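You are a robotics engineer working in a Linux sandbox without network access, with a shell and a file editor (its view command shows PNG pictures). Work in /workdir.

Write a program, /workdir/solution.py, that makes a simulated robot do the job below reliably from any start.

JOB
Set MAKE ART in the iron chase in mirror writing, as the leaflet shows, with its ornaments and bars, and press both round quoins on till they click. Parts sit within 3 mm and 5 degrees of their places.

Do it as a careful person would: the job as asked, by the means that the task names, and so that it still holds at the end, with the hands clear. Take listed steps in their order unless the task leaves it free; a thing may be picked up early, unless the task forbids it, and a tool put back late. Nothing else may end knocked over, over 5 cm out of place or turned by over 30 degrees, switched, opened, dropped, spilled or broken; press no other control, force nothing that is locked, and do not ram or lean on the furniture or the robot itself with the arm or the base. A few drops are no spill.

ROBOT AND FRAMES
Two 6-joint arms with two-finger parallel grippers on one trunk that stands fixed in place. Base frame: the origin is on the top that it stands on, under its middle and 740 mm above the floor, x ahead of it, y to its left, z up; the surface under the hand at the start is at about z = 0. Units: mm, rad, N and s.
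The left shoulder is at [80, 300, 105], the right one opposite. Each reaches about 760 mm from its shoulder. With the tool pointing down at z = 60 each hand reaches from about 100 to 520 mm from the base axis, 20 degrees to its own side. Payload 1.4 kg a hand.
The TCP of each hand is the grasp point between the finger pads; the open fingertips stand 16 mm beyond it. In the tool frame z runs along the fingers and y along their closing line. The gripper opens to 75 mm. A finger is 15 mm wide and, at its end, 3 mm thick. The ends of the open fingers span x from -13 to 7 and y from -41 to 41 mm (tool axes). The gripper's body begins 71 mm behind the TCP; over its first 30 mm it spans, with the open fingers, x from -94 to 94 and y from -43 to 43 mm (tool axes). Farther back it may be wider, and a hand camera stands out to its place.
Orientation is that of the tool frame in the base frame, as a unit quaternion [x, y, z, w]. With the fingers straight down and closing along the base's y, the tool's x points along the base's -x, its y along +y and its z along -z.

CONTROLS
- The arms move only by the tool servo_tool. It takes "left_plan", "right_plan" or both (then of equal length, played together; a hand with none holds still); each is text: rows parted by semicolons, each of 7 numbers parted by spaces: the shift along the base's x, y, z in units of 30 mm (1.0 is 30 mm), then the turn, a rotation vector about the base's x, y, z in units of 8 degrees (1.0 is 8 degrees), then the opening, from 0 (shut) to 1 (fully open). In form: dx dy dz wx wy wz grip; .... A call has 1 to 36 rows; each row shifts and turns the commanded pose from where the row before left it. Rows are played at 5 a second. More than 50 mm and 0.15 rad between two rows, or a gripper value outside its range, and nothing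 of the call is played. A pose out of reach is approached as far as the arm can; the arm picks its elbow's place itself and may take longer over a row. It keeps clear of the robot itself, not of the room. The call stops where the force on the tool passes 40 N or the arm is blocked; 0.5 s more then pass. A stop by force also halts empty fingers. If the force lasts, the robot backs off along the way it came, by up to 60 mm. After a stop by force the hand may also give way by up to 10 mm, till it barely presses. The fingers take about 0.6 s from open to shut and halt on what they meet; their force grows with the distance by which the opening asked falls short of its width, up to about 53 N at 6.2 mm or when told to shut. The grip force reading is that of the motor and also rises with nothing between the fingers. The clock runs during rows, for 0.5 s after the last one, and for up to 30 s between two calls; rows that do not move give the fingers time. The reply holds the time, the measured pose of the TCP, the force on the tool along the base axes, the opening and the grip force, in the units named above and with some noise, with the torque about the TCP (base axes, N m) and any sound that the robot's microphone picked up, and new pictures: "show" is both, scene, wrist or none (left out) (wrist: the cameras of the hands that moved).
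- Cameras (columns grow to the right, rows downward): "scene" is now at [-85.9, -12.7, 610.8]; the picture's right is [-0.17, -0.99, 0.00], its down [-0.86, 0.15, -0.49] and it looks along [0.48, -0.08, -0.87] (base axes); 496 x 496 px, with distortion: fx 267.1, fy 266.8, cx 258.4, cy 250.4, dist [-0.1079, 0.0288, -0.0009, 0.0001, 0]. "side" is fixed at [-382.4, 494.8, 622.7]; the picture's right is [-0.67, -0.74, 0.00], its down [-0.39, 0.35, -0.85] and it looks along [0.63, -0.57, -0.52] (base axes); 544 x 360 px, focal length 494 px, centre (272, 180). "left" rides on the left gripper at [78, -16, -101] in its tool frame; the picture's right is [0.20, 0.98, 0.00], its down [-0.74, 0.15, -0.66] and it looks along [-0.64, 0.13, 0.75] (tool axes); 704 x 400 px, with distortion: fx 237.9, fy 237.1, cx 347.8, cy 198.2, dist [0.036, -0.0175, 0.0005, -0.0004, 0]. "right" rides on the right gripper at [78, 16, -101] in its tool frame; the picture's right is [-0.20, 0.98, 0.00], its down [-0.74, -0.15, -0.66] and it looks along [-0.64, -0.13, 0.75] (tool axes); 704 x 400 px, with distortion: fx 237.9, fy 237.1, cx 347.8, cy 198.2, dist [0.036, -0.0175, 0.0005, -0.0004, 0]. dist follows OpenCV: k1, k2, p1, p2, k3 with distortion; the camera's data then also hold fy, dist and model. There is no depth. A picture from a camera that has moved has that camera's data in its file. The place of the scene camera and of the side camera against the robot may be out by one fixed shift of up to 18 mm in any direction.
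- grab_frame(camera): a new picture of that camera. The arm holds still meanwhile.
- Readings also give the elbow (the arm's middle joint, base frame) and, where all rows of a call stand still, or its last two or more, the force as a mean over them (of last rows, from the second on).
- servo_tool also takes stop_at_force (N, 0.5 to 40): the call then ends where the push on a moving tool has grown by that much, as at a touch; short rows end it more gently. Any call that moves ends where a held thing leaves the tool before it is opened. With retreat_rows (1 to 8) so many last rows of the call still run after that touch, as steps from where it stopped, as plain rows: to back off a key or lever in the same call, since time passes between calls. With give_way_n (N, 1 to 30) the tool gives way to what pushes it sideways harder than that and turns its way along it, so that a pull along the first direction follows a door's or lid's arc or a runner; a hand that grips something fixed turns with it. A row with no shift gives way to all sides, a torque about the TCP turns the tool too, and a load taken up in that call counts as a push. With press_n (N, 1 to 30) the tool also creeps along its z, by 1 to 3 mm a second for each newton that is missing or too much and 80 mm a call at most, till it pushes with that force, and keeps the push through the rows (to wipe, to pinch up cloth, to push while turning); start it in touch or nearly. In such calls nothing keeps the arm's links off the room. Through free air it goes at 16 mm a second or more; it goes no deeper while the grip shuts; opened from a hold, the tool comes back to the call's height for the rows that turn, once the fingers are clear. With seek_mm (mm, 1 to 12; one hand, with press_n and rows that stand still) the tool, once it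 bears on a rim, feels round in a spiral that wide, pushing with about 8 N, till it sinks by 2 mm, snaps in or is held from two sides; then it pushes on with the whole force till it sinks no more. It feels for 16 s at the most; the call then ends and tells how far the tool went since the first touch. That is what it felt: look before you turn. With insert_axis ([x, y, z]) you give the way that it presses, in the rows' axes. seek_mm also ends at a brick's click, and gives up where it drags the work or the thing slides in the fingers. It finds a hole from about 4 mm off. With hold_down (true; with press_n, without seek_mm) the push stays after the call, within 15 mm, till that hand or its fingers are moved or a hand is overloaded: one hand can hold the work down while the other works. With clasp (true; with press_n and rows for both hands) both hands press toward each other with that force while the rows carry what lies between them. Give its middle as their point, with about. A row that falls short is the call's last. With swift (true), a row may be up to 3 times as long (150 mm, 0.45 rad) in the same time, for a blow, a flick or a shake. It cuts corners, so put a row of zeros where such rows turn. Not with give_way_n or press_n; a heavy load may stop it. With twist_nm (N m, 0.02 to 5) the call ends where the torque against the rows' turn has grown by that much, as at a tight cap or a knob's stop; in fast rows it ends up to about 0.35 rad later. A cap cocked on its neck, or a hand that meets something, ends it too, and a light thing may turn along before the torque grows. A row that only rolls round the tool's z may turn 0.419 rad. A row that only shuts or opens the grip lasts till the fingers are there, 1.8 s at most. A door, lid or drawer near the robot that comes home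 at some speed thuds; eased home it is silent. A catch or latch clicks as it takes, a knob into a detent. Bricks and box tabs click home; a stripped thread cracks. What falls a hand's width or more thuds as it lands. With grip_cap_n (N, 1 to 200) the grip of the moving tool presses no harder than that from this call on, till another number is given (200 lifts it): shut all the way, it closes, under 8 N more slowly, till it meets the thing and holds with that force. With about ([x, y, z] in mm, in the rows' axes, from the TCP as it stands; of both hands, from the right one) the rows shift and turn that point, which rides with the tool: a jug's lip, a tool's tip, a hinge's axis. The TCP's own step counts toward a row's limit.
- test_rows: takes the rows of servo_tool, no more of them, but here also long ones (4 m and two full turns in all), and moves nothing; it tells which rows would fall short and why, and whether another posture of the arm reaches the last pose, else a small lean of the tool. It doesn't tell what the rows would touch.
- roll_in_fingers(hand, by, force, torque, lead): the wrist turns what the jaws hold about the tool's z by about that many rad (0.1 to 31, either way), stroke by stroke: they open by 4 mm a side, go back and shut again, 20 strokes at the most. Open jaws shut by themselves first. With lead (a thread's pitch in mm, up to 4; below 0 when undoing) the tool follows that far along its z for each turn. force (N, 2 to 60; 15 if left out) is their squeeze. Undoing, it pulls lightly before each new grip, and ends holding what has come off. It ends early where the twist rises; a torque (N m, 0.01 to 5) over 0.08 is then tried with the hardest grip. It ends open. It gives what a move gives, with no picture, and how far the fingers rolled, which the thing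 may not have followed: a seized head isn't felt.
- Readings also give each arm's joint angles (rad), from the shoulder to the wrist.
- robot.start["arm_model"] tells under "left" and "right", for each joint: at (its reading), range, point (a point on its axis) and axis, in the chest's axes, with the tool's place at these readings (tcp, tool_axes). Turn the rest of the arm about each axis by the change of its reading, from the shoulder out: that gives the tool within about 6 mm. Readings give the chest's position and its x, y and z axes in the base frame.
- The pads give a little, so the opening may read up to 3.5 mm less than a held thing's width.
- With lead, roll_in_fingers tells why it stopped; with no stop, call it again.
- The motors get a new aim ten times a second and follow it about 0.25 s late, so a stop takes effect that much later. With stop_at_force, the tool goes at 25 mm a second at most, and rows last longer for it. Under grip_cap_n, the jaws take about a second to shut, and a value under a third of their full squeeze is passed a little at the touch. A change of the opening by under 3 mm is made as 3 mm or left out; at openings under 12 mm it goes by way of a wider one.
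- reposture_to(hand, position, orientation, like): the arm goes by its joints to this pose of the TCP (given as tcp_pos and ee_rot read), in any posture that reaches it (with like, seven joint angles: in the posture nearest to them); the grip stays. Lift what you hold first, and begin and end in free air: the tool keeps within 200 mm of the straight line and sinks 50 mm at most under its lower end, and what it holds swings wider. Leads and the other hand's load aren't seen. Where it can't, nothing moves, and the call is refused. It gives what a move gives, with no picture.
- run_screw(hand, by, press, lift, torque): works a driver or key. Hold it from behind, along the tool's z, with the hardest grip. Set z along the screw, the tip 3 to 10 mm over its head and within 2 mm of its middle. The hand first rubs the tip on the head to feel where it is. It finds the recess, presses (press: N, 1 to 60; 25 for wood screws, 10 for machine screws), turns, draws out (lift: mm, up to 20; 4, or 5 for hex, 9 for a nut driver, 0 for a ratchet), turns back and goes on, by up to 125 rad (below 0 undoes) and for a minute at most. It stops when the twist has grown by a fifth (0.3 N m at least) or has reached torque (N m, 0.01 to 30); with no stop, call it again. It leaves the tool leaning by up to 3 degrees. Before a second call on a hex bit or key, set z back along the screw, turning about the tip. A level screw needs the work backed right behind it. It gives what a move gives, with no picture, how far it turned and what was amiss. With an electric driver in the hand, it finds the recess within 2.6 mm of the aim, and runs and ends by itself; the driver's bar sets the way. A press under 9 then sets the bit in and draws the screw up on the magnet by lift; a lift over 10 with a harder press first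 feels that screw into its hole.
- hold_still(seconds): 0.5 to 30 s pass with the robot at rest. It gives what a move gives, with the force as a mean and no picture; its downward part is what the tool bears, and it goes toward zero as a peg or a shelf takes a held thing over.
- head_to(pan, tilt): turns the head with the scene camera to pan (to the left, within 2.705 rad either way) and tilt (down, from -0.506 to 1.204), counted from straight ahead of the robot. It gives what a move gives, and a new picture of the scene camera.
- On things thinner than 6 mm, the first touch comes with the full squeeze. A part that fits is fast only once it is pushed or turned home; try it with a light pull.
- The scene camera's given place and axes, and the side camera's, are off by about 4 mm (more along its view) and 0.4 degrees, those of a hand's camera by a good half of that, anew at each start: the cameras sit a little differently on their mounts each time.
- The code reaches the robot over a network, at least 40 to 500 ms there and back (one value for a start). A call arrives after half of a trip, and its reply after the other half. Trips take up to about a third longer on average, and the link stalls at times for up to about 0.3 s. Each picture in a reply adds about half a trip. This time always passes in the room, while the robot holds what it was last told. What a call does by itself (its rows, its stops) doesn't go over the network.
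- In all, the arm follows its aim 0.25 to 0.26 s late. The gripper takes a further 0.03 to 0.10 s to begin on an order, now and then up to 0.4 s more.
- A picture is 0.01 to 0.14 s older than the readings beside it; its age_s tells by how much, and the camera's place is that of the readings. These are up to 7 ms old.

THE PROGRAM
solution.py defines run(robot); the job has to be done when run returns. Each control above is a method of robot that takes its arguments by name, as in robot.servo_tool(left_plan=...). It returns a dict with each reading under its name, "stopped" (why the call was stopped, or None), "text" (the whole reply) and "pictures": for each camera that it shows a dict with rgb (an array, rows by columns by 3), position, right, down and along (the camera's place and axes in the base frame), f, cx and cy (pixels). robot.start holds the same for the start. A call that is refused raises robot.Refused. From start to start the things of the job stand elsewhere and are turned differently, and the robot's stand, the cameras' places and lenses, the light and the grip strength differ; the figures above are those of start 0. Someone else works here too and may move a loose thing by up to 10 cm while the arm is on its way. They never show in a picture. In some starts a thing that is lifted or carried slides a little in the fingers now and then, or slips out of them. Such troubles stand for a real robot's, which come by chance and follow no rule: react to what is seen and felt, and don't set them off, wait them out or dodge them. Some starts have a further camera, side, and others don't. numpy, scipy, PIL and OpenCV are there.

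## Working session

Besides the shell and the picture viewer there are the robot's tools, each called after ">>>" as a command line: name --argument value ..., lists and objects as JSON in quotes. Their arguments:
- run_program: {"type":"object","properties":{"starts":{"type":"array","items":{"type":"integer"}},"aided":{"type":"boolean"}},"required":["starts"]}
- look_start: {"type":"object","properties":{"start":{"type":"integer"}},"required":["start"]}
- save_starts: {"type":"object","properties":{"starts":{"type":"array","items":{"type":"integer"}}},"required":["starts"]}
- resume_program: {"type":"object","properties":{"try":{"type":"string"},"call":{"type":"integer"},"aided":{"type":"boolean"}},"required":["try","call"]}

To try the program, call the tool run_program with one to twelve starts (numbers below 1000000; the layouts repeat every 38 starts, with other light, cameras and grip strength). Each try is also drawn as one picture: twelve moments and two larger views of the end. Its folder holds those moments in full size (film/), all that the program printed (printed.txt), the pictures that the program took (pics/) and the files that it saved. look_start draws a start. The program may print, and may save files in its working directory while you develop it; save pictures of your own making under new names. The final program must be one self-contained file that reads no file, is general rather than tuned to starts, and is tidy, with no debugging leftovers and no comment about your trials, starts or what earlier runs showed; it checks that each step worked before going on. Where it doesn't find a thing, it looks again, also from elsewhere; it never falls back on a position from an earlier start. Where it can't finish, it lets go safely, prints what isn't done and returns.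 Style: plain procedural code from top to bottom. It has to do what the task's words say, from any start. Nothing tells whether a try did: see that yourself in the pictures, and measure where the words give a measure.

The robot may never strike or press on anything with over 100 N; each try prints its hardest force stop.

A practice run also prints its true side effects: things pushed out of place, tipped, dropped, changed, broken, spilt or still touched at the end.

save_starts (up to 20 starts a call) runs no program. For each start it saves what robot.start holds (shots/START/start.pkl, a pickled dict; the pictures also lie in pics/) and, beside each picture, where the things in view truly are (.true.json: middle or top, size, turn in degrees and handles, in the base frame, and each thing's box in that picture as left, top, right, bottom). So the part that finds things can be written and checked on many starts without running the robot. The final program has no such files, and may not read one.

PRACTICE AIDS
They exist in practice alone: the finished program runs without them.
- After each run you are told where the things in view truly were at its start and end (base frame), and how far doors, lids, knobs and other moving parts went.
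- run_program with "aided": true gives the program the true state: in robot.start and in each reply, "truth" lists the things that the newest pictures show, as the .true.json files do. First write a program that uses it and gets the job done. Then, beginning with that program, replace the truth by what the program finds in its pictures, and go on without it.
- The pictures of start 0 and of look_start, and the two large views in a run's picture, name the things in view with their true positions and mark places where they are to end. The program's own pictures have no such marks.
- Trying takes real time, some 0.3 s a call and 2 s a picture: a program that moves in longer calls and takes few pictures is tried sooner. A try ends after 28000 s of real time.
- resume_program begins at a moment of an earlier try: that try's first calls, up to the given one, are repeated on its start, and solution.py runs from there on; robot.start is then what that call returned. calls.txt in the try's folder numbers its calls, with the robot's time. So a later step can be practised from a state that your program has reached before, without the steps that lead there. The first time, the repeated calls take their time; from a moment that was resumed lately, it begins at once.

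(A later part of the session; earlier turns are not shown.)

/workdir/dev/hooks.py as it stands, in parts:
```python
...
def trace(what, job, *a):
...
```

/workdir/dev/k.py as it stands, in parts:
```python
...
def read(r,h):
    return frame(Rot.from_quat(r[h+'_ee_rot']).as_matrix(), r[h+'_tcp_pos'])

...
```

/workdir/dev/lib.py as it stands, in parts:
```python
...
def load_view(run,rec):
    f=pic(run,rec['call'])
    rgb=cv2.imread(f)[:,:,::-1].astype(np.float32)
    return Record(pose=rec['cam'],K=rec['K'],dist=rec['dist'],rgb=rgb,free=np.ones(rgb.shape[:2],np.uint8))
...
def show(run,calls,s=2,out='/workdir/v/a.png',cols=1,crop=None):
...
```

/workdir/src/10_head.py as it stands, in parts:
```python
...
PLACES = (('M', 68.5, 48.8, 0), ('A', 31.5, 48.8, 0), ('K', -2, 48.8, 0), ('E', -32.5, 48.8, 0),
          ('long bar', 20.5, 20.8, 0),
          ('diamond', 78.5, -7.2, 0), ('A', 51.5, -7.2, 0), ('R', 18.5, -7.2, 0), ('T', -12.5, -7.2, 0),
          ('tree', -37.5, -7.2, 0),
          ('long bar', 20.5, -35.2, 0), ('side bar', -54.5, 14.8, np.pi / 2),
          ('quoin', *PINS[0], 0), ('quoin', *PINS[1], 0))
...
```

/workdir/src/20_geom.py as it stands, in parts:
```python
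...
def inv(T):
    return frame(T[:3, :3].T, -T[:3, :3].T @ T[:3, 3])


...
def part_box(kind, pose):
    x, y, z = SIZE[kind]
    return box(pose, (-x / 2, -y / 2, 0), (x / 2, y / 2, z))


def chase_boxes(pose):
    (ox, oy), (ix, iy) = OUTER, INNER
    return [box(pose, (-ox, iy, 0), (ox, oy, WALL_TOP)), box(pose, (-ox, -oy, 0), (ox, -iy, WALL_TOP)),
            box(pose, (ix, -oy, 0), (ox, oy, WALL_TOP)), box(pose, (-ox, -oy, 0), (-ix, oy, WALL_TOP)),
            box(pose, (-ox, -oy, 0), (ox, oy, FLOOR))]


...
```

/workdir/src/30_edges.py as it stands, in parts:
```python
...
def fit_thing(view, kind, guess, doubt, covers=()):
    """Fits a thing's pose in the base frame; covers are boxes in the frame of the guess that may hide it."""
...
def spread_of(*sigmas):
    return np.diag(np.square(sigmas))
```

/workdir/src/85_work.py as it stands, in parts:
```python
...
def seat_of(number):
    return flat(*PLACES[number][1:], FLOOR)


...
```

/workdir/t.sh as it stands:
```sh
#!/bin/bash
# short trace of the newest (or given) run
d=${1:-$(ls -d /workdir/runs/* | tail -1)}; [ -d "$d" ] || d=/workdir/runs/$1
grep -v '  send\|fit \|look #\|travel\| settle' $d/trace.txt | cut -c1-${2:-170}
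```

View /workdir/runs/027_start3/film.png

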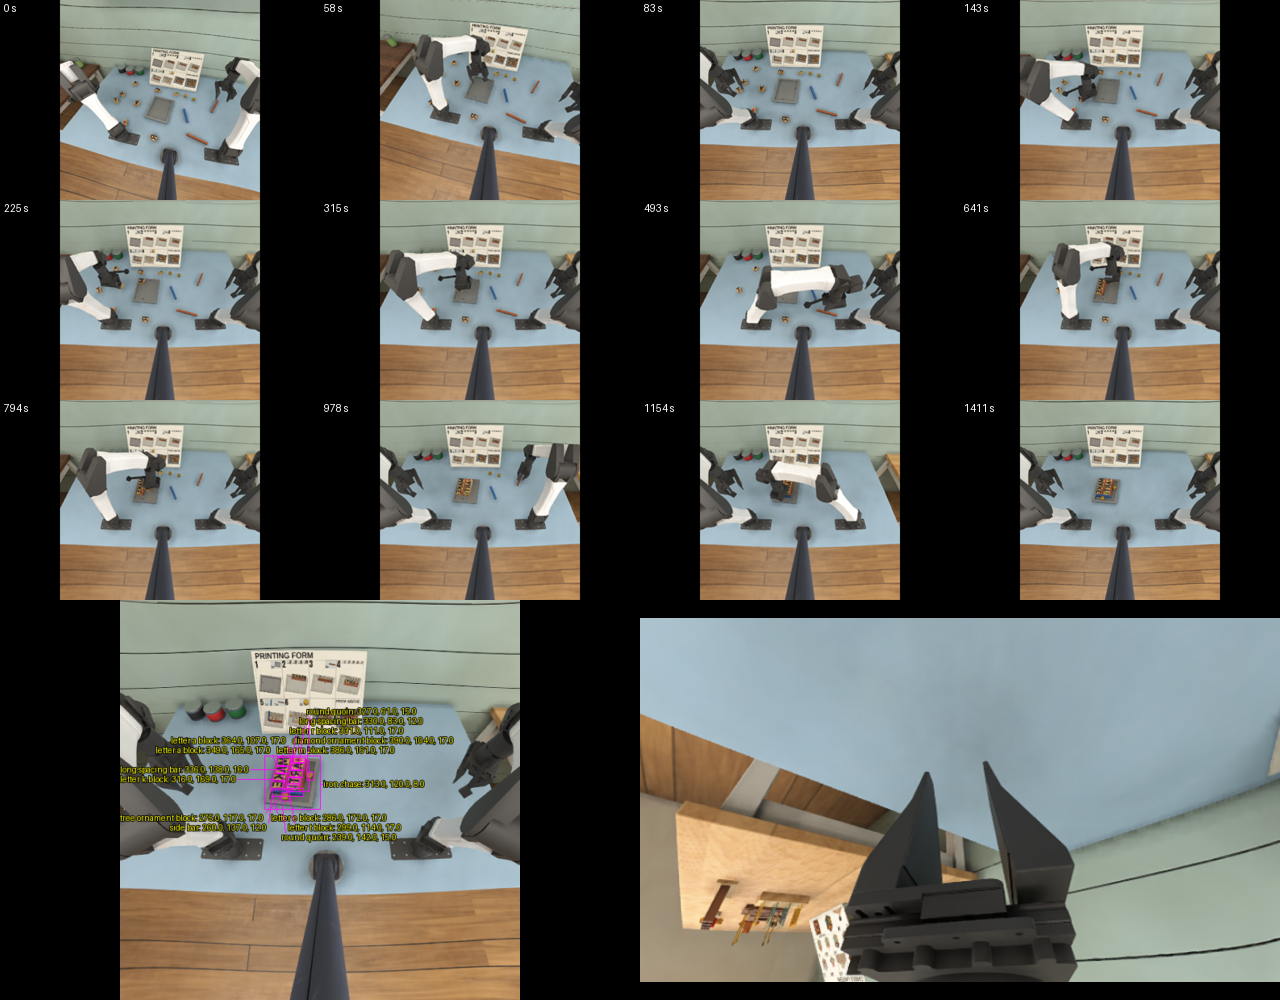

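```bash
cd /workdir; awk -F'[[ ]' '$2>=235 && $2<=274' runs/027_start3/trace.txt | cut -c1-210
```

```text
[235 484s]   send left [ 128.05 -121.19  123.84] lag [  1. -20.  -5.  13.  15.  15.] F [0.63, -5.26, 1.7] open 74.9 0.1
[235 484s]  look #60 left
[235 484s]  fit long bar share 0.96 175 d [ 4.83  0.98  0.53 -0.65  0.46 -3.86] sd [0.38 0.38 1.11 5.79 5.96 3.35] at [ 135.87 -158.46    0.53] 74.66
[235 484s]  fit side bar share 0.94 144 d [-0.49 -0.32 -0.12 -2.59 -0.3   7.29] sd [0.66 0.53 1.03 5.7  5.94 4.07] at [291.05 -72.7   -0.12] 18.77
[235 484s] STATE 4 long bar
[235 484s] PLAN long bar left 0.54 14 34 0.54 None
[236 493s]   send left [ 128.1  -119.48  124.1 ] lag [  0. -17.  -9.   9.  13.  12.] F [0.6, -5.47, 1.92] open 34.7 0.1
[236 493s]  travel left 2.19 [8, 28, 8] 0
[237 495s]   send left [ 143.72 -132.17   47.95] lag [ 1.  4. -2.  0. -6. -4.] F [-0.7, 1.68, 1.13] open 34.7 0.1
[238 496s]   send left [ 143.81 -132.04   47.51] lag [ 1.  5. -3.  1. -6. -1.] F [-0.6, 0.67, 0.68] open 34.7 0.1
[238 496s]  look #61 left
[238 496s]  fit long bar share 0.86 158 d [ 1.56 -3.51  1.2  -1.52 -0.25 -3.71] sd [0.5  0.12 1.06 5.81 5.85 2.81] at [ 132.07 -159.04    1.72] -105.56
[238 496s]  settle 0 6.23 5.52 False
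[239 498s]   send left [ 139.23 -133.08   37.15] lag [ -6. -23.   5.  -3.  -5.  13.] F [1.18, -6.27, 0.81] open 34.7 0.2
[239 498s]  settle 1 1.99 -4.75 True
[240 499s]   send left [ 138.77 -134.39   37.74] lag [ -5. -25.   0.  -3.  -8.  13.] F [1.15, -4.8, 0.06] open 34.7 0.0
[240 499s]  settle 2 0.45 -4.14 True
[240 499s]  settle 0 0.45 15.86 True
[241 501s]   send left [ 137.44 -135.7    26.63] lag [-5. 26. -5. -5.  0. 13.] F [-0.19, 3.45, 4.01] open 34.7 0.0
[241 501s]  settle 1 1.54 4.73 True
[242 503s]   send left [ 137.67 -135.6    26.52] lag [ -3.  23.   7. -22.   6.   6.] F [-0.7, 4.8, 4.63] open 34.7 0.0
[242 503s]  settle 2 1.11 4.59 True
[243 505s]   send left [ 137.66 -135.5    26.38] lag [ -3.  29.   7. -23.  11.   7.] F [-0.09, 1.19, 6.01] open 34.7 0.0
[243 505s]  settle 3 1.08 4.45 True
[244 506s]   send left [ 137.66 -135.5    26.38] lag [ -3.  35.   7. -25.  14.   7.] F [-0.62, 5.12, 4.1] open 34.7 0.1
[244 506s]  settle 4 1.08 4.45 True
[245 508s]   send left [ 137.66 -135.5    26.38] lag [ -3.  40.   7. -26.  16.   7.] F [-0.32, 4.11, 4.21] open 34.7 0.6
[245 508s]  settle 5 1.08 4.45 True
[245 508s] UNSETTLED 1.08 4.45
[246 509s]   send left [ 136.65 -135.48   26.46] lag [ -4.  39.   8. -28.  22.   4.] F [-0.53, 3.56, 5.0] open 12.9 50.3
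[247 512s]   send left [ 136.31 -134.35   66.69] lag [ -4.  23. -17.   6.  11.   8.] F [-0.4, 6.31, -2.08] open 12.9 50.8
[248 513s]   send left [ 136.31 -134.35   66.69] lag [ -4.  23. -17.   6.  11.   8.] F [-0.42, 5.18, -1.23] open 12.9 51.2
[248 513s]  look #62 left
[248 513s]  fit long bar share 0.83 75 d [-0.78  0.87  3.07 -6.28 -8.25 -1.15] sd [ 0.56  0.21  0.99  9.1  14.16  3.9 ] at [ 130.77 -157.18   45.2 ] -105.65
[248 513s]  travel left 1.08 [8, 28, 8] 0
[249 518s]   send left [293.64 131.44  62.98] lag [ 4.  0.  5. -5. 12. 13.] F [2.8, -2.18, 0.07] open 12.9 51.1
[250 518s]   send left [293.64 131.54  62.98] lag [ 4.  0.  4. -5. 11. 12.] F [2.5, -2.08, 0.41] open 12.9 51.2
[250 518s]  look #63 left
[250 518s]  fit chase share 1.0 206 d [-0.49  0.18 -0.08 -0.51  1.15 -0.39] sd [0.15 0.1  0.11 3.05 1.78 1.21] at [301.95 123.29  -0.08] -5.06
[250 518s]  fit long bar share 0.75 67 d [-0.06 -0.03  0.12  0.86 -7.68  1.62] sd [ 0.65  0.23  1.02  9.23 15.49  3.84] at [316.85 130.16  41.41] -5.31
[250 518s]  settle 0 0.98 9.24 False
[251 520s]   send left [292.6  133.99  54.59] lag [ 3.  2.  0. -4.  7.  5.] F [2.51, -2.25, 0.59] open 12.9 50.8
[251 520s]  settle 1 1.77 1.03 True
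[252 521s]   send left [292.69 134.18  54.69] lag [ 2.  3.  0. -4.  7.  6.] F [1.97, -1.68, 0.52] open 12.9 50.9
[252 521s]  look #64 left
[252 521s]  fit chase share 1.0 209 d [-0.35 -0.2  -0.36 -0.38  1.53  0.12] sd [0.12 0.11 0.1  2.98 1.63 1.19] at [301.85 123.    -0.36] -5.05
[252 521s]  fit long bar share 0.8 72 d [ 0.17  0.08  0.11  0.33 -4.53 -3.54] sd [ 0.57  0.22  1.    9.28 14.3   3.77] at [317.19 132.4   34.53] -4.98
[252 521s]  settle 0 2.18 1.42 True
[253 522s]   send left [292.86 132.66  54.72] lag [ 2.  5. -3. -7. -6.  5.] F [0.43, -0.58, -0.24] open 12.9 51.2
[253 522s]  settle 1 0.62 1.45 True
[253 522s]  settle 0 0.62 25.45 True
[254 525s]   send left [294.01 131.15  32.21] lag [ 1. 24. -8. -5. -1.  4.] F [-1.51, 0.84, -0.45] open 12.9 50.8
[254 525s]  settle 1 0.7 2.77 True
[255 526s]   send left [294.58 131.16  29.36] lag [  1.  20. -11.  -2.   9.  -0.] F [-1.54, 1.06, -0.06] open 12.9 51.5
[255 526s]  settle 2 0.77 -0.07 True
[256 528s]   send left [302.55 131.05  30.89] lag [  3.  28. -26.  16.  12.  -4.] F [-2.95, 1.75, -0.74] open 12.9 50.7
[257 530s]   send left [303.8  129.64  30.65] lag [ -6.  23.  -9. -11.   9.  12.] F [-1.95, 1.93, 0.01] open 12.9 50.6
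[258 532s]   send left [304.98 128.81  30.26] lag [ -6.  24. -11.  -3.  10.  12.] F [-0.73, 1.23, 0.32] open 17.9 0.1
[259 533s]   send left [304.33 128.31  56.82] lag [ -4.  26. -17.  11.   9.  10.] F [-2.4, 1.99, -0.77] open 17.9 0.0
[259 533s] STATE 4 long bar
[260 535s]   send left [303.45 128.88  56.8 ] lag [ -4.  23. -17.   7.   9.   9.] F [-1.01, 1.17, -0.04] open 74.9 0.1
[261 536s]   send left [303.45 128.88  56.8 ] lag [ -4.  23. -17.   7.   9.   9.] F [-1.35, 1.1, -0.07] open 74.9 0.1
[261 536s]  look #65 left
[261 536s]  fit chase share 0.97 170 d [ 0.23  0.16  0.24 -1.16  0.43  0.37] sd [0.44 0.13 0.14 3.35 2.35 1.71] at [302.37 123.23   0.24] -5.03
[261 536s]  fit long bar share 0.79 142 d [ 2.5  -1.37  0.01  0.15 -0.01  8.84] sd [0.24 0.1  0.25 2.96 2.97 2.25] at [325.93 128.63   5.22] -4.53
[261 536s] gaps long bar [-2.5  13.37] 0.51
[261 536s]  travel left 0.13 [6, 28, 8] 0
[262 538s]   send left [326.03 113.01  53.  ] lag [  4.  27. -24.  16.  -9.  -4.] F [-4.1, 1.81, -0.7] open 0.0 37.2
[263 539s]   send left [326.08 112.97  53.  ] lag [  4.  23. -20.  12.  -9.  -4.] F [-2.91, 2.03, -0.67] open 0.0 37.5
[263 539s]  look #66 left
[263 539s]  fit chase share 0.98 178 d [-0.21 -0.41  0.21 -0.13  0.98 -1.54] sd [0.39 0.11 0.16 3.3  2.2  1.43] at [301.94 122.75   0.21] -5.14
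[263 539s]  settle 0 1.54 10.82 False
[264 541s]   send left [322.48 112.45  43.43] lag [-4. -0. -1. -5. -2. -2.] F [3.83, -1.84, 1.02] open 0.0 37.4
[264 541s]  settle 1 2.89 1.28 True
[265 542s]   send left [324.27 111.74  42.87] lag [-4. -0. -2. -9. 10. 11.] F [1.04, -0.27, -0.02] open 0.0 37.3
[265 542s]  settle 2 0.91 0.71 True
[265 542s]  settle 0 0.91 17.71 True
[266 544s]   send left [326.07 110.47  28.29] lag [-3. 24. -7. -2.  9.  6.] F [-0.59, 0.65, 1.16] open 0.0 37.6
[266 544s]  settle 1 1.38 3.12 True
[267 546s]   send left [325.96 110.97  26.08] lag [-3. 22. -7. -1.  8.  6.] F [-1.6, 1.81, 0.46] open 0.0 37.0
[267 546s]  settle 2 0.77 0.91 True
[268 548s]   send left [325.74 126.75  29.72] lag [  8.   5.   6.  10.  32. -13.] F [1.49, -3.11, 1.32] open 0.0 37.1
[269 551s]   send left [323.79 129.    29.66] lag [-1.  6. -9. -1. -2.  9.] F [-1.04, 0.6, -0.86] open 0.0 37.4
[270 553s]   send left [325.66 123.34  27.65] lag [ -2.  23. -17.   8.   9.  12.] F [-2.91, 2.61, -0.52] open 0.0 36.8
[271 555s]   send left [324.79 123.97  55.82] lag [ -3.  25. -18.   9.   8.   7.] F [-2.32, 1.76, -0.54] open 0.0 37.0
[272 557s]   send left [325.15 123.61  56.61] lag [ -3.  18. -10.   2.   9.   9.] F [-2.79, 2.04, -0.7] open 74.9 0.1
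[273 558s]   send left [325.15 123.62  56.68] lag [-3. 18. -9.  1.  9.  9.] F [-2.69, 1.76, -0.7] open 74.9 0.0
[273 558s]  look #67 left
[273 558s]  fit chase share 0.95 169 d [-0.38 -0.03  0.38  0.09 -0.18 -1.  ] sd [0.4  0.12 0.17 3.69 2.76 2.07] at [301.79 123.06   0.38] -5.13
[273 558s]  fit long bar share 0.84 107 d [-1.63  1.44 -0.    0.39 -0.1  -0.07] sd [0.22 0.11 0.25 2.9  3.   2.35] at [325.09 143.25   5.36] -4.63
[273 558s] gaps long bar [-0.86 -1.42] 0.5
[273 558s] STATE 5 diamond
[273 558s] PLAN diamond left 10.95 20 40 14.29 [220. 290.]
[274 561s]   send left [325.34 123.5   56.69] lag [-4. 18. -8.  1.  9.  9.] F [-1.78, 1.34, -0.6] open 40.2 0.1
[274 561s]  travel left 0.57 [8, 28, 8] 0
```

```bash
cd /workdir; cat > dev/z1.py <<'E'
exec(open('dev/lib.py').read())
run=sys.argv[1]; place=int(sys.argv[2]); first=int(sys.argv[3]); last=int(sys.argv[4])
V=pickle.load(open(f'runs/{run}/views.pkl','rb'))
st=pickle.load(open(sorted(glob.glob(f'runs/{run}/state_*'))[-1],'rb'))
for r in V:
    if r['kind']!='chase' or r['hand']=='scene' or not first<=r['call']<=last or r['share']<.7: continue
    view=load_view(run,r)
    arm=st['arms'][r['hand']]
    kind=PLACES[place][0]
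    guess=r['pose']@seat_of(place)
    cov=[part_box(PLACES[k][0],inv(seat_of(place))@seat_of(k)) for k in range(place)]
    cov=[(a,b-(.3,.3,0),c+(.3,.3,1.5)) for a,b,c in cov]+chase_boxes(inv(seat_of(place)))[:4]
    f=fit_thing(view,kind,guess,spread_of(1.5,1,3,.05,.05,.02),cov)
    print(r['call'],r['hand'],round(f.share,2),f.count,f.twist*[1,1,1,57,57,57],np.sqrt(np.diag(f.doubt))*[1,1,1,57,57,57])
E
python3 dev/z1.py 027_start3 4 65 85; python3 -c "
exec(open('dev/lib.py').read()); show('027_start3',[65,67,74,76],1.5,cols=2,crop=(150,30,600,330))"
```

```text
65 left 0.76 130 [ 0.77  1.48  3.76  8.51 -0.98  0.95] [1.18 0.14 1.85 0.71 1.74 0.12]
66 left 0.46 59 [ 0.91  0.58  1.51 -1.18 -0.95  0.59] [0.42 0.69 2.09 2.08 1.63 0.5 ]
67 left 0.87 118 [ 0.97  0.83  3.55  0.51 -3.11 -0.04] [0.19 0.3  1.83 0.63 1.16 0.22]
73 left 0.95 61 [ 1.2  -0.37  4.11  0.55 -1.25 -0.8 ] [0.42 0.56 1.11 2.37 1.7  0.66]
74 left 0.97 63 [ 1.17 -0.23  4.57  0.49 -1.74 -0.65] [0.51 0.54 0.89 2.37 1.58 0.71]
75 left 0.92 60 [ 1.21 -0.46  4.31  0.57 -1.68 -0.69] [0.38 0.6  1.07 2.41 1.5  0.69]
76 left 0.95 62 [ 1.34 -0.23  5.05  0.28 -2.01 -0.46] [0.62 0.51 0.64 2.34 1.76 0.7 ]
77 left 1.0 69 [ 1.33 -0.27  4.86 -0.02 -2.15 -0.43] [0.5  0.53 0.75 2.08 1.47 0.6 ]
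80 left 1.0 65 [ 1.25 -0.3   5.3  -0.49 -2.89 -0.22] [0.6  0.48 0.48 2.05 1.44 0.72]
81 left 0.98 65 [ 1.26 -0.2   5.55 -0.65 -3.09 -0.11] [0.64 0.42 0.38 1.82 1.35 0.75]
82 left 0.98 63 [ 1.61 -0.18  5.3  -0.36 -2.94 -0.14] [0.6  0.48 0.47 1.93 1.33 0.76]
83 left 0.93 65 [ 1.42 -0.06  5.54 -0.21 -3.32  0.02] [0.59 0.5  0.72 2.07 1.75 0.68]
84 left 0.91 63 [ 1.56 -0.    5.48 -0.5  -3.21 -0.02] [0.65 0.48 0.54 2.07 1.68 0.65]
```

View /workdir/v/a.png

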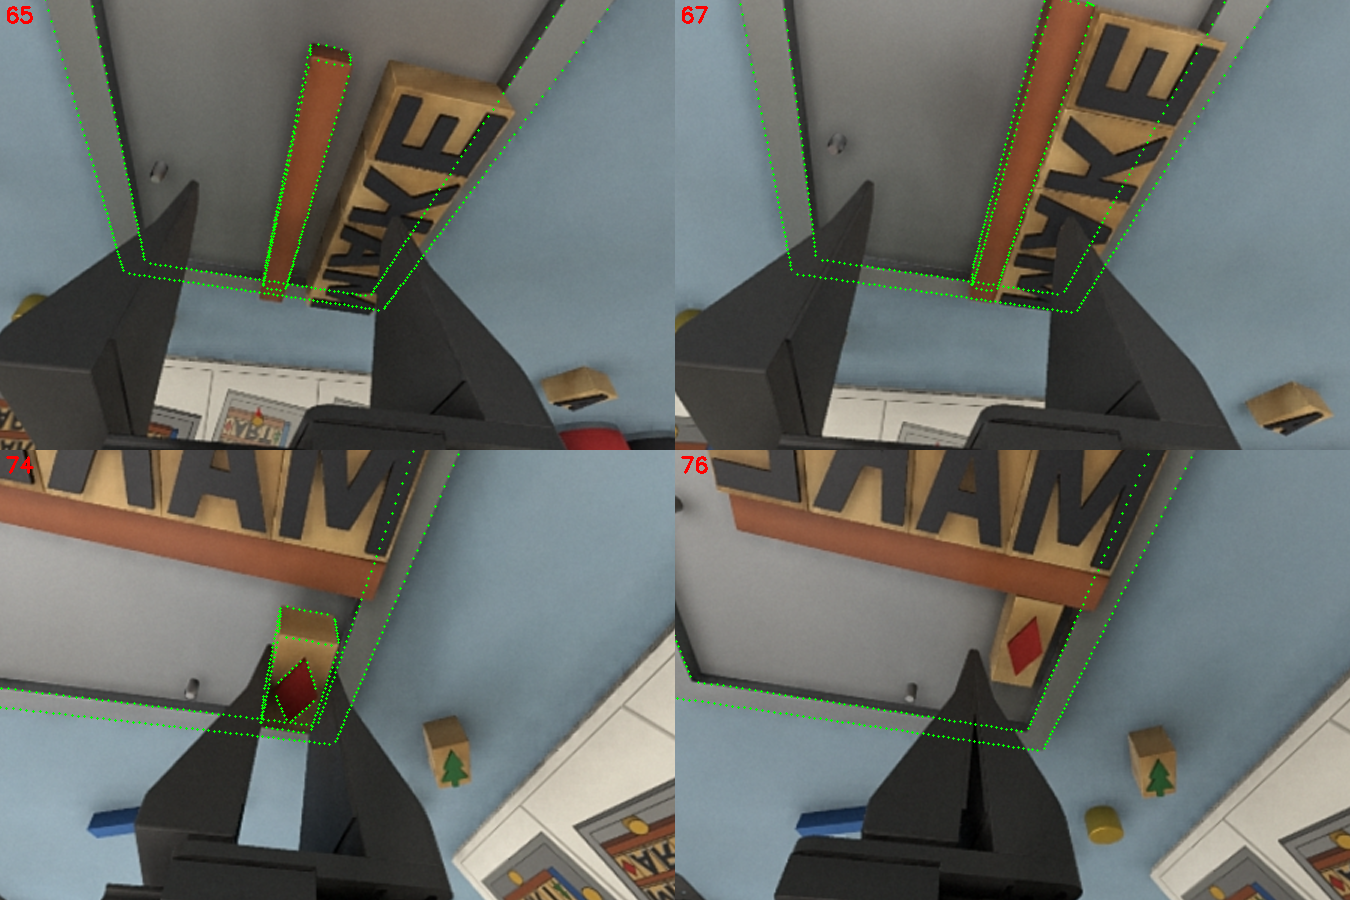

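```bash
cd /workdir; ./t.sh 027_start11 130 | grep -A14 'STATE 10 ' | head -30; for s in 5 12; do echo == $s; n=$(grep -n 'SETBACK lost' runs/027_start$s/trace.txt | cut -d: -f1 | head -1); sed -n "$((n-14)),$((n+8))p" runs/027_start$s/trace.txt | cut -c1-190; done
```

```text
[506 1080s] STATE 10 long bar
[506 1080s] PLAN long bar left 1.63 14 28 3.64 None
[528 1133s] STATE 10 long bar
[530 1136s] gaps long bar [-0.1   9.75] -2.37
[541 1161s] gaps long bar [ 0.63 -0.13] -0.38
[541 1161s] STATE 11 side bar
[541 1161s] PLAN side bar right 0.49 14 34 1.79 None
[552 1191s] UNSETTLED 4.46 -0.69
[566 1218s] STATE 11 side bar
[568 1220s] gaps side bar [7.88 0.18] -0.96
[581 1243s] gaps side bar [-0.71  0.62] -0.98
[581 1243s] STATE 12 quoin
[581 1243s] PLAN quoin right 0.22 26 46 0.22 None
[600 1284s] quoin (-0.7, 0) [-0.41  0.73  1.75]
[601 1290s] TEXT servo_tool ['heard: snap']
[603 1293s] STATE 13 quoin
[603 1293s] PLAN quoin right 0.0 26 46 0.0 None
== 5
[146 345s]   send left [353.72 215.49  54.45] lag [ -3.  14. -14.   4.   0.  -2.] F [-1.52, 0.01, -0.4] open 74.9 0.1
[147 346s]   send left [353.71 215.5   54.53] lag [ -3.  14. -14.   4.   0.  -2.] F [-1.42, 0.02, -0.34] open 74.9 0.1
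[147 346s]  look #46 left
[147 346s]  fit chase share 0.98 193 d [-0.4  -0.86  0.13 -0.78 -2.07 -0.04] sd [0.17 0.22 0.13 2.72 2.84 2.09] at [306.74 219.64   0.13] -93.65
[147 346s]  fit A share 0.88 110 d [  0.21   1.34   0.05  -0.09   0.15 -12.67] sd [0.13 0.19 0.24 2.93 2.98 7.66] at [354.98 184.79   5.19] -93.76
[147 346s] gaps A [-0.2  -1.56] -0.11
[147 346s] STATE 2 K
[147 346s] PLAN K left 0.0 42 62 0.0 None
[148 348s]   send left [353.82 215.56  54.54] lag [ -4.  14. -13.   4.   0.  -3.] F [-0.9, -0.07, -0.3] open 61.9 0.0
[148 348s]  travel left 0.38 [8, 28, 8] 0
[149 354s]   send left [239.94 405.12  56.35] lag [ 1. -6.  5.  3. -3.  9.] F [1.27, 0.26, 0.11] open 61.9 0.0
[150 355s]   send left [239.94 405.23  56.35] lag [ 0. -6.  5.  3. -3.  7.] F [0.99, -0.38, -0.24] open 61.9 0.1
[150 355s]  look #47 left
[150 355s]  fit K share 0.06 10 d [ 1.54 -1.46  0.09  0.04  0.08 18.  ] sd [ 1.09  1.26  1.2   6.16  6.12 73.78] at [241.39 409.06   0.22] 128.9
[150 355s] SETBACK lost sight of the K
[150 355s] STATE 2 K
[151 357s]   send left [239.95 405.24  56.4 ] lag [ 0. -6.  5.  3. -3.  9.] F [1.14, 0.4, 0.16] open 74.9 0.0
[151 357s]  travel left 2.25 [8, 28, 8] 0
[152 362s]   send left [232.12 403.76 129.93] lag [-14.  12. -13.   7.  -0.  -6.] F [-1.94, -0.18, -1.79] open 74.9 0.0
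[153 362s]   send left [232.22 403.76 129.93] lag [-11.  11. -12.   7.  -0.  -6.] F [-1.63, -0.22, -1.89] open 74.9 0.1
[153 362s]  look #48 left
[153 362s]  fit diamond share 0.97 135 d [ -0.45   0.17  -0.39  -0.03  -0.52 -11.99] sd [0.29 0.51 0.96 5.99 5.69 9.35] at [180.3  472.95  -0.39] 149.31
[153 362s]  fit K share 0.78 148 d [ -0.54   0.55   0.04   0.22   0.13 -42.67] sd [ 0.24  0.79  1.01  6.02  5.91 13.52] at [329.89 420.06   0.04] 125.06
== 12
[47 137s]   send left [181.65 291.36 129.78] lag [ 3. -9. 10.  6. -4.  7.] F [1.95, -0.44, 1.66] open 75.0 0.0
[48 138s]   send left [181.55 291.36 129.68] lag [ 3. -8. 10.  6. -4.  7.] F [1.29, -0.79, 1.3] open 75.0 0.0
[48 138s]  look #23 left
[48 138s]  fit diamond share 0.91 126 d [ 0.19 -1.05 -0.54  0.98 -0.25  9.2 ] sd [ 0.72  1.68  1.3   5.76  5.93 10.14] at [289.25  57.35  -0.54] 15.53
[48 138s]  fit E share 0.87 154 d [ -0.53  -0.38   1.34  -0.18   0.72 -19.1 ] sd [0.31 0.26 1.   5.81 5.77 9.71] at [183.13 292.25   1.34] -31.09
[48 138s] PLAN M right 0.87 42 62 1.17 None
[48 138s]  travel left 6.64 [8, 28, 8] 0
[49 143s]   send left [211.72 404.92 139.63] lag [  2.   5.  -8. -11.  -4.  14.] F [-0.79, -1.29, -1.65] open 75.0 0.1
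[50 145s]   send right [ 211.38 -402.89  139.5 ] lag [-3. -2.  4.  4.  1. -2.] F [0.52, -0.1, 0.26] open 61.9 0.2
[50 145s]  travel right 1.63 [8, 28, 8] 0
[51 152s]   send right [356.37 101.5   58.36] lag [  2.  19. -18.  11.  -6.  -2.] F [-4.64, -7.11, -2.22] open 61.9 0.0
[52 154s]   send right [356.37 101.6   58.36] lag [  2.  17. -15.  10.  -6.  -2.] F [-3.25, -5.21, -1.32] open 61.9 0.0
[52 154s]  look #24 right
[52 154s]  fit M share 0.07 15 d [-1.66  7.23  0.58 -0.4  -0.2  64.31] sd [ 1.44  1.04  1.39  6.33  6.4  64.5 ] at [365.7   97.3   -0.49] -144.27
[52 154s] SETBACK lost sight of the M
[52 154s] STATE 0 M
[53 156s]   send right [356.37 101.7   58.45] lag [  2.  16. -13.   9.  -6.  -2.] F [-0.04, -0.22, 0.51] open 75.0 0.1
[53 156s]  travel right 5.47 [8, 28, 8] 0
[54 159s]   send right [316.05  45.21 129.82] lag [ -8. -19.  17. -13.   9.   9.] F [3.83, 5.55, 2.71] open 75.0 0.0
[55 160s]   send right [316.05  45.21 129.72] lag [ -8. -19.  16. -12.   8.   9.] F [2.05, 3.69, 1.31] open 75.0 0.1
[55 160s]  look #25 right
[55 160s]  fit diamond share 0.99 137 d [ 0.14 -0.29 -0.36 -0.04 -2.24 13.71] sd [0.36 0.33 0.81 6.02 5.6  7.73] at [295.44  58.68  -0.36] 15.79
[55 160s]  fit tree share 0.84 114 d [ 0.15  0.43 -0.3  -0.69 -0.81 -0.04] sd [0.31 1.19 0.88 5.87 5.56 6.77] at [476.31 -93.93  -0.3 ] 90.0
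```

```bash
cd /workdir; awk -F'[[ ]' '$2>=506 && $2<=541' runs/027_start11/trace.txt | grep -v 'settle\|chase' | cut -c1-200; n=$(awk -F'[[ ]' '$2==530' runs/027_start11/trace.txt | grep -o 'look #[0-9]*' | cut -d# -f2); python3 dev/z1.py 027_start11 10 $n $((n+14))
```

```text
[506 1080s]   send left [233.98  80.7   53.79] lag [ 4.  1. -0.  1.  2. -2.] F [-1.72, 1.78, -0.91] open 75.0 0.0
[506 1080s]  look #116 left
[506 1080s]  fit tree share 0.92 70 d [-2.31  0.9   0.01  0.01 -0.24  7.4 ] sd [ 0.21  0.21  0.25  2.99  2.99 12.03] at [254.95  57.54   4.47] -136.53
[506 1080s] gaps tree [ 1.   -0.89] 0.56
[506 1080s] STATE 10 long bar
[506 1080s] PLAN long bar left 1.63 14 28 3.64 None
[507 1093s]   send left [234.17  80.95  55.02] lag [  0. -19.   1.   3.   2.  -2.] F [0.22, -0.31, -1.37] open 75.0 0.0
[508 1094s]   send left [234.23  80.69  56.11] lag [  1. -17.   3.   1.   3.  -5.] F [1.27, -1.7, -0.79] open 28.3 0.1
[508 1094s]  travel left 0.13 [6, 28, 8] 0
[509 1101s]   send left [  33.32 -103.33   54.83] lag [ -9.  12. -10.  -4.  -6.  -7.] F [0.71, 2.3, 0.36] open 28.3 0.2
[510 1102s]   send left [  33.09 -103.26   54.42] lag [ -8.  13. -11.  -2.  -4.  -4.] F [0.3, 2.71, -0.52] open 28.3 0.0
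[510 1102s]  look #117 left
[510 1102s]  fit long bar share 0.81 113 d [-0.14 -0.07  0.36 -0.76  0.05 -1.98] sd [4.02 0.14 0.86 5.66 5.97 2.5 ] at [ 43.51 -74.51  -0.15] 67.12
[510 1102s]  fit long bar share 0.7 78 d [ 0.05  1.02  0.04 -1.14  0.07 12.73] sd [4.03 0.15 1.14 5.89 6.02 3.18] at [ 33.92 -96.03   0.04] 67.49
[511 1104s]   send left [  33.09 -100.83   39.95] lag [ -5. -16.  12. -11.  -0.  -4.] F [0.53, -4.97, 0.3] open 28.3 0.0
[512 1105s]   send left [  31.18 -101.6    40.12] lag [ -2. -16.  12.  -9.  -9.  -4.] F [0.39, -3.79, 0.22] open 28.3 0.0
[513 1107s]   send left [  32.03 -100.78   22.37] lag [-3. 20.  4. -9.  4. -2.] F [0.3, 1.68, 4.54] open 28.3 0.2
[514 1109s]   send left [ 30.03 -99.44  22.2 ] lag [  1.  19.   6. -16.   8.  -5.] F [0.27, 3.47, 3.0] open 13.2 56.4
[515 1111s]   send left [  31.15 -100.13   61.35] lag [ 1. 10. -9.  8.  1. -4.] F [0.46, 4.61, -0.73] open 13.2 55.8
[516 1112s]   send left [  31.15 -100.13   61.35] lag [ 1. 10. -9.  8.  1. -4.] F [0.36, 3.51, -0.88] open 13.2 55.6
[516 1112s]  look #118 left
[516 1112s]  fit long bar share 0.88 85 d [  0.08  -0.54   2.04   2.76 -10.08   0.8 ] sd [ 1.4   0.11  0.53  7.01 13.65  3.39] at [ 43.11 -73.82  41.09] 66.94
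[516 1112s]  travel left 1.77 [-5, 28, 8] 0
[517 1115s]   send left [168.44  28.89  57.36] lag [  6. -18.  10.  10. -12. -15.] F [1.21, -3.63, 0.27] open 12.9 56.4
[518 1116s]   send left [168.44  28.88  57.29] lag [  5. -17.   9.   9. -11. -13.] F [0.45, -2.92, 0.22] open 12.9 55.7
[518 1116s]  look #119 left
[518 1116s]  fit long bar share 0.8 76 d [-0.01  0.09  0.02 -0.78  1.58  1.33] sd [ 1.49  0.12  0.64  7.45 16.46  3.84] at [189.56  48.25  36.64] 43.41
[519 1118s]   send left [166.71  30.13  51.37] lag [ -7. -12.   6.  -3.  -4.  -3.] F [1.37, -1.96, 0.09] open 12.9 55.7
[520 1119s]   send left [166.75  30.04  51.79] lag [ -7. -14.   8.  -5.  -4.  -0.] F [1.23, -1.81, 0.23] open 12.9 56.3
[520 1119s]  look #120 left
[520 1119s]  fit long bar share 0.78 74 d [ 0.08  0.07  0.21  0.91 -3.1   1.7 ] sd [ 1.37  0.11  0.56  7.56 12.8   3.3 ] at [188.64  47.66  30.59] 42.78
[521 1121s]   send left [164.92  29.77  31.52] lag [ -1.  29.  -0. -11.  -4.   5.] F [-0.74, 2.53, 4.92] open 12.9 56.1
[522 1123s]   send left [165.29  29.81  31.43] lag [ -1.  31.   4. -24.  14.   9.] F [-1.19, 3.73, 5.35] open 12.9 55.7
[523 1124s]   send left [165.26  29.88  31.33] lag [ -2.  37.   4. -30.  18.   9.] F [-1.36, 3.57, 7.06] open 12.9 55.9
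[524 1126s]   send left [165.32  29.77  31.24] lag [ -1.  41.   6. -37.  21.   5.] F [-0.61, 4.25, 8.11] open 12.9 56.2
[525 1128s]   send left [164.33  28.13  32.41] lag [-12.  19.  -2. -38.  -4.  11.] F [0.36, 5.59, 3.34] open 12.9 56.0
[526 1129s]   send left [163.81  28.2   32.25] lag [ -6.  24.  32. -52. -19.   8.] F [2.86, 1.27, 10.27] open 12.9 55.2
[527 1131s]   send left [163.65  28.58  31.89] lag [ -7.  27.  29. -51. -19.   9.] F [0.61, -0.37, 0.4] open 17.9 0.0
[528 1133s]   send left [162.65  27.87  53.96] lag [ -3.  14. -16.  15.  -5.   7.] F [-0.76, 3.41, -1.21] open 17.9 0.0
[528 1133s] STATE 10 long bar
[529 1135s]   send left [162.32  28.23  54.4 ] lag [ -3.  10. -14.  10.  -5.   7.] F [-0.7, 2.2, -0.63] open 75.0 0.0
[530 1136s]   send left [162.31  28.24  54.47] lag [ -3.  10. -13.  10.  -5.   7.] F [-0.33, 1.78, -0.54] open 75.0 0.0
[530 1136s]  look #121 left
[530 1136s]  fit long bar share 0.7 93 d [ -0.1    1.25   0.02  -0.16  -0.09 -41.36] sd [2.07 0.08 0.25 2.88 2.99 2.41] at [184.7   45.73   4.88] 40.58
[530 1136s] gaps long bar [-0.1   9.75] -2.37
[531 1138s]   send left [161.74  26.48  59.33] lag [ -0. -13.  -5.   2.  -4.   2.] F [0.93, -0.86, -1.31] open 75.0 0.0
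[531 1138s]  travel left 0.13 [6, 28, 8] 0
[532 1145s]   send left [186.14  71.38  50.51] lag [  5. -12.  11.  -0.   9.  11.] F [0.04, -1.49, 0.8] open 0.0 36.6
[533 1146s]   send left [186.14  71.48  50.51] lag [  5. -12.  10.  -0.   8.  11.] F [0.36, -1.38, 0.63] open 0.0 36.5
[533 1146s]  look #122 left
[534 1148s]   send left [188.34  71.19  40.27] lag [  4. -14.  12.  -9.   2.   2.] F [1.42, -2.91, 0.56] open 0.0 36.7
[535 1150s]   send left [187.31  71.62  23.17] lag [  2.   8.   9. -11.  -3.  -5.] F [-2.48, 2.78, 2.51] open 0.0 36.1
[536 1152s]   send left [196.65  62.08  24.14] lag [  3.   7.  -5. -36.   5.   3.] F [-3.02, 2.99, 0.58] open 0.0 35.9
[537 1155s]   send left [197.95  60.31  24.62] lag [ 3. -6.  8. -1.  1.  1.] F [-0.3, 0.44, -0.5] open 0.0 36.2
[538 1157s]   send left [195.82  61.75  22.84] lag [ -5. -20.  16.  -1.   1.   7.] F [2.57, -2.04, 0.76] open 0.0 36.7
[539 1159s]   send left [195.38  62.42  51.23] lag [ -6.   4. -12.   8.   0.   8.] F [-1.63, 2.38, -1.31] open 0.0 36.2
[540 1161s]   send left [195.52  61.97  51.92] lag [-3.  4. -9.  5. -2.  5.] F [-0.85, 1.59, -0.88] open 75.0 0.1
[541 1161s]   send left [195.52  61.97  51.92] lag [-3.  4. -9.  5. -2.  5.] F [-0.98, 1.66, -1.21] open 75.0 0.1
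[541 1161s]  look #123 left
[541 1161s]  fit long bar share 1.0 56 d [ 0.73 -0.1   0.    0.   -0.12 34.75] sd [0.6  0.09 0.25 3.   2.99 2.29] at [192.18  38.5    4.22] 42.72
[541 1161s] gaps long bar [ 0.63 -0.13] -0.38
[541 1161s] STATE 11 side bar
[541 1161s] PLAN side bar right 0.49 14 34 1.79 None
121 left 0.68 63 [-0.56  2.31  3.69 -5.44  4.48 -0.55] [1.44 0.66 1.74 1.88 1.67 0.59]
122 left 0.95 95 [ 0.    4.2   0.17  2.6   0.08 -2.51] [1.5  0.11 2.99 0.58 2.84 0.13]
123 left 1.0 56 [-0.12  0.08  0.06 -0.18  0.52 -0.37] [1.4  0.55 1.3  2.3  1.4  0.14]
126 right 0.93 115 [0.93 0.13 1.01 0.44 1.6  0.1 ] [1.06 0.06 2.16 0.34 1.41 0.06]
127 right 0.93 115 [1.06 0.2  0.77 0.71 1.65 0.1 ] [1.04 0.06 2.89 0.33 2.17 0.06]
128 right 1.0 79 [ 2.14  0.14  5.62  0.35 -3.21  0.18] [0.6  0.47 1.41 1.97 0.93 0.09]
129 right 0.92 120 [-0.76  0.16 -0.55  0.61 -1.21  0.14] [0.88 0.06 1.86 0.34 1.01 0.06]
130 right 0.93 140 [ 1.14  0.   -2.27  0.4  -1.06  0.29] [0.61 0.06 1.04 0.33 0.93 0.06]
133 right 1.0 17 [ 0.22 -0.39  0.75  0.65 -0.17  0.06] [1.05 0.79 2.12 2.62 2.32 0.85]
134 right 1.0 18 [ 0.24 -0.48  1.1   0.85 -0.54 -0.03] [1.09 0.77 1.98 2.6  2.15 0.83]
135 right 1.0 17 [ 0.22 -0.41  0.9   0.67 -0.39 -0.01] [1.08 0.77 2.01 2.62 2.2  0.85]
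```

```bash
cd /workdir; cat > dev/sl.py <<'E'
import re,sys,glob
for f in sorted(glob.glob(f'/workdir/runs/{sys.argv[1]}*/trace.txt')):
    held=False;n=0
    for l in open(f):
        m=re.search(r'send (\w+) .* open ([\d.]+) ([\d.]+)',l)
        if m:
            h=float(m[3])>20 and float(m[2])>5
            if h and not held: n=0
            held=h
        m=re.search(r'fit (.*) share ([\d.]+) (\d+) d \[(.*?)\] sd.* at \[(.*?)\]',l)
        if m and held and m[1]!='chase':
            d=list(map(float,m[4].split()));at=list(map(float,m[5].split()))
            if at[2]>8:
                n+=1
                if float(m[2])<.55 or max(map(abs,d[:3]))>(3.5 if n==1 else 1.5) or max(map(abs,d[3:]))>45: print(f.split('/')[3],n,l[:120].strip())
E
python3 dev/sl.py 027; python3 dev/sl.py 026
```

```text
027_start5 1 [635 1365s]  fit quoin share 0.52 23 d [ 0.   -0.1   0.56 -5.97  0.36 -0.  ] sd [ 0.31  1.2   0.8  19.5   9.51 10.  ] at
027_start5 2 [635 1365s]  fit quoin share 0.91 40 d [ 0.22  6.4   4.69 40.51  1.71 -0.  ] sd [ 0.28  1.09  0.59 16.09  9.24 10.  ] at
026_start1 2 [59 166s]  fit M share 0.96 152 d [ 0.07  0.03 -4.88  0.37 11.88 -0.13] sd [0.31 0.2  0.41 7.78 6.93 6.02] at [334.26 32
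026_start4 2 [57 154s]  fit M share 0.97 152 d [-0.01  0.18 -2.66  6.87  0.66 -1.86] sd [0.16 0.37 0.31 6.31 6.65 5.59] at [291.79
```

```bash
cd /workdir; awk -F'[[ ]' '$2>=626 && $2<=640' runs/027_start5/trace.txt | grep -v 'settle\|chase' | cut -c1-200;  awk -F'[[ ]' '$2>=52 && $2<=62' runs/026_start1/trace.txt | grep -v 'settle\|chase' | cut -c1-200; ./t.sh 027_start5 100 | tail -14
```

```text
[626 1349s]   send left [ 338.88 -169.75   59.46] lag [ -8.  -5.  22. -13.  -2.   8.] F [-2.82, 6.12, -1.25] open 46.3 0.0
[626 1349s]  look #139 left
[626 1349s]  fit quoin share 0.67 46 d [-1.09 -1.01  0.23  0.22  0.03 -0.3 ] sd [  0.25   0.94   1.01   5.76   5.87 133.37] at [ 338.42 -175.52    0.46] 28.16
[627 1351s]   send left [ 337.29 -170.37   43.07] lag [ -8. -33.  29. -18.   8.   8.] F [5.3, -7.3, 0.94] open 46.3 0.1
[628 1354s]   send left [ 334.43 -169.78   24.45] lag [-5. 16. 12. -9. -5.  5.] F [-1.59, 3.65, 1.93] open 46.3 0.1
[629 1355s]   send left [ 334.68 -169.6    23.87] lag [ -5.  17.  10. -16.   7.   4.] F [1.19, -1.59, 3.69] open 46.3 0.0
[630 1356s]   send left [ 334.68 -169.63   23.81] lag [ -5.  17.  10. -21.   8.   4.] F [-1.93, 3.64, 2.44] open 46.3 0.1
[631 1358s]   send left [ 334.61 -169.49   22.83] lag [ -3.  20.   5. -22.   4.   5.] F [1.82, -2.1, 4.91] open 46.3 0.1
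[632 1360s]   send left [ 334.42 -170.12   24.36] lag [ -4.  17.  10. -30.   7.   5.] F [-3.44, 7.39, 1.12] open 46.3 0.1
[633 1361s]   send left [ 336.71 -172.79   23.85] lag [ -4.  19.   5. -11.   3.   3.] F [-0.78, 2.04, 2.42] open 24.7 57.1
[634 1364s]   send left [ 336.44 -172.01   60.53] lag [ -3.  15. -28.  16.   2.   5.] F [-4.04, 7.89, -2.46] open 24.7 56.5
[635 1365s]   send left [ 336.48 -172.08   60.53] lag [ -3.  14. -26.  15.   2.   5.] F [-3.22, 6.09, -1.96] open 24.7 56.9
[635 1365s]  look #140 left
[635 1365s]  fit quoin share 0.52 23 d [ 0.   -0.1   0.56 -5.97  0.36 -0.  ] sd [ 0.31  1.2   0.8  19.5   9.51 10.  ] at [ 339.81 -178.19   37.26] 28.26
[635 1365s]  fit quoin share 0.91 40 d [ 0.22  6.4   4.69 40.51  1.71 -0.  ] sd [ 0.28  1.09  0.59 16.09  9.24 10.  ] at [ 336.9  -172.34   41.33] 28.26
[635 1365s]  travel left 0.45 [8, 28, 8] 0
[636 1370s]   send left [248.32 203.35  56.14] lag [  2. -18.  11.   6.  10.   7.] F [1.54, -2.46, 0.39] open 24.5 57.3
[637 1371s]   send left [248.32 203.35  56.14] lag [  2. -17.  11.   6.   9.   7.] F [1.35, -1.76, -0.03] open 24.5 57.1
[637 1371s]  look #141 left
[637 1371s]  fit quoin share 0.83 34 d [ -0.02   0.58  -0.29 -35.27   0.06  -0.05] sd [ 0.28  0.93  0.77 17.02  9.38 10.  ] at [248.47 203.77  36.53] 86.39
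[638 1373s]   send left [247.57 203.08  45.96] lag [  3.  -9.  11. -11.  -7.   6.] F [0.25, -1.48, 0.9] open 24.5 57.3
[639 1374s]   send left [247.57 203.08  45.88] lag [  3.  -9.  10. -10.  -7.   6.] F [0.1, -1.79, 0.44] open 24.5 57.4
[639 1374s]  look #142 left
[639 1374s]  fit quoin share 0.8 33 d [ -0.06  -0.18   0.26 -18.12  -0.28  -0.03] sd [ 0.28  0.85  0.69 14.57  9.19 10.  ] at [248.02 202.89  26.57] 86.78
[640 1375s]   send left [250.24 201.95  45.19] lag [ 1. -7.  2. -8. -8. -4.] F [0.22, -1.3, 0.29] open 24.5 57.1
[52 148s]   send left [360.96 535.07  58.02] lag [ 3.  9. -3.  3.  5.  8.] F [-3.4, -3.1, -1.04] open 61.9 0.1
[52 148s]  look #24 left
[52 148s]  fit M share 0.9 178 d [ 2.42 -1.6   1.    0.55  0.91 -4.99] sd [0.24 0.16 0.42 6.02 5.06 5.89] at [358.8  533.33   1.84] -113.27
[52 148s]  fit tree share 0.95 133 d [-0.38 -0.91 -0.67  0.12  0.58 61.01] sd [0.3  0.58 0.74 5.77 5.47 6.29] at [445.13 530.35  -0.67] 153.5
[52 148s]  fit E share 0.97 172 d [ 0.28 -1.98  1.41  1.25  0.54 -3.99] sd [0.24 0.67 0.76 5.85 5.39 6.72] at [278.38 589.32   1.41] 7.27
[53 151s]   send left [357.87 532.04  42.51] lag [  4. -21.  13.  -6.  -7.  -1.] F [4.16, 3.31, 0.07] open 61.9 0.0
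[54 153s]   send left [358.01 532.15  24.54] lag [  2.   6.  21. -16.  -6.   7.] F [0.33, -0.11, 1.91] open 61.9 0.0
[55 155s]   send left [358.06 532.03  24.14] lag [  3.   6.  19. -14.  -5.   4.] F [0.66, 0.41, 2.23] open 41.2 52.0
[56 157s]   send left [357.98 532.89  62.42] lag [ -4. -21.  -9.   7.   1.   2.] F [-0.84, -0.29, -2.31] open 41.2 51.7
[57 158s]   send left [358.08 532.89  62.52] lag [ -3. -19. -11.   9.  -1.   1.] F [-0.17, 0.19, -2.19] open 41.2 52.2
[57 158s]  look #25 left
[57 158s]  fit M share 0.98 152 d [-0.54 -0.13  0.6   0.41 -6.26 -2.36] sd [0.26 0.17 0.32 7.31 5.99 5.56] at [358.63 534.96  40.45] -113.22
[57 158s]  travel left 16.58 8.0 0
[58 165s]   send left [334.69 326.23  59.11] lag [ -6. -13.   7.  -2.   1.  -7.] F [3.22, 0.49, 0.66] open 40.9 51.9
[59 166s]   send left [334.69 326.13  59.11] lag [ -5. -12.   7.  -2.   1.  -6.] F [2.98, 0.47, 0.32] open 40.9 52.0
[59 166s]  look #26 left
[59 166s]  fit M share 0.96 152 d [ 0.07  0.03 -4.88  0.37 11.88 -0.13] sd [0.31 0.2  0.41 7.78 6.93 6.02] at [334.26 324.27  32.04] 89.68
[60 168s]   send left [336.74 328.29  55.47] lag [-7.  3.  6. -4. 11.  7.] F [-0.89, 0.37, 0.78] open 40.9 51.5
[61 169s]   send left [335.99 328.29  55.4 ] lag [ -9. -18.   6.   6.  13.   7.] F [2.73, 0.78, -0.52] open 40.9 51.5
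[62 171s]   send left [335.38 328.28  55.7 ] lag [-10. -19.   4.   5.  14.   7.] F [1.87, 0.49, -1.16] open 40.9 51.7
[565 1214s] STATE 11 side bar
[565 1214s] PLAN side bar left 0.49 14 34 1.49 None
[583 1254s] STATE 11 side bar
[585 1256s] gaps side bar [ 8.32 -1.13] 0.14
[597 1279s] gaps side bar [ 0.07 -1.47] -0.89
[597 1279s] STATE 12 quoin
[597 1279s] PLAN quoin left 0.0 26 46 0.0 None
[618 1322s] quoin (-0.7, 0) [-0.08 -0.09  3.25]
[620 1334s] TEXT servo_tool ['heard: snap']
[622 1338s] STATE 13 quoin
[622 1338s] PLAN quoin left 1.95 26 46 2.01 None
[644 1382s] quoin (-0.7, 0) [-0.06 -0.73  3.44]
[645 1387s] TEXT servo_tool ['heard: snap']
[647 1391s] STATE end
```

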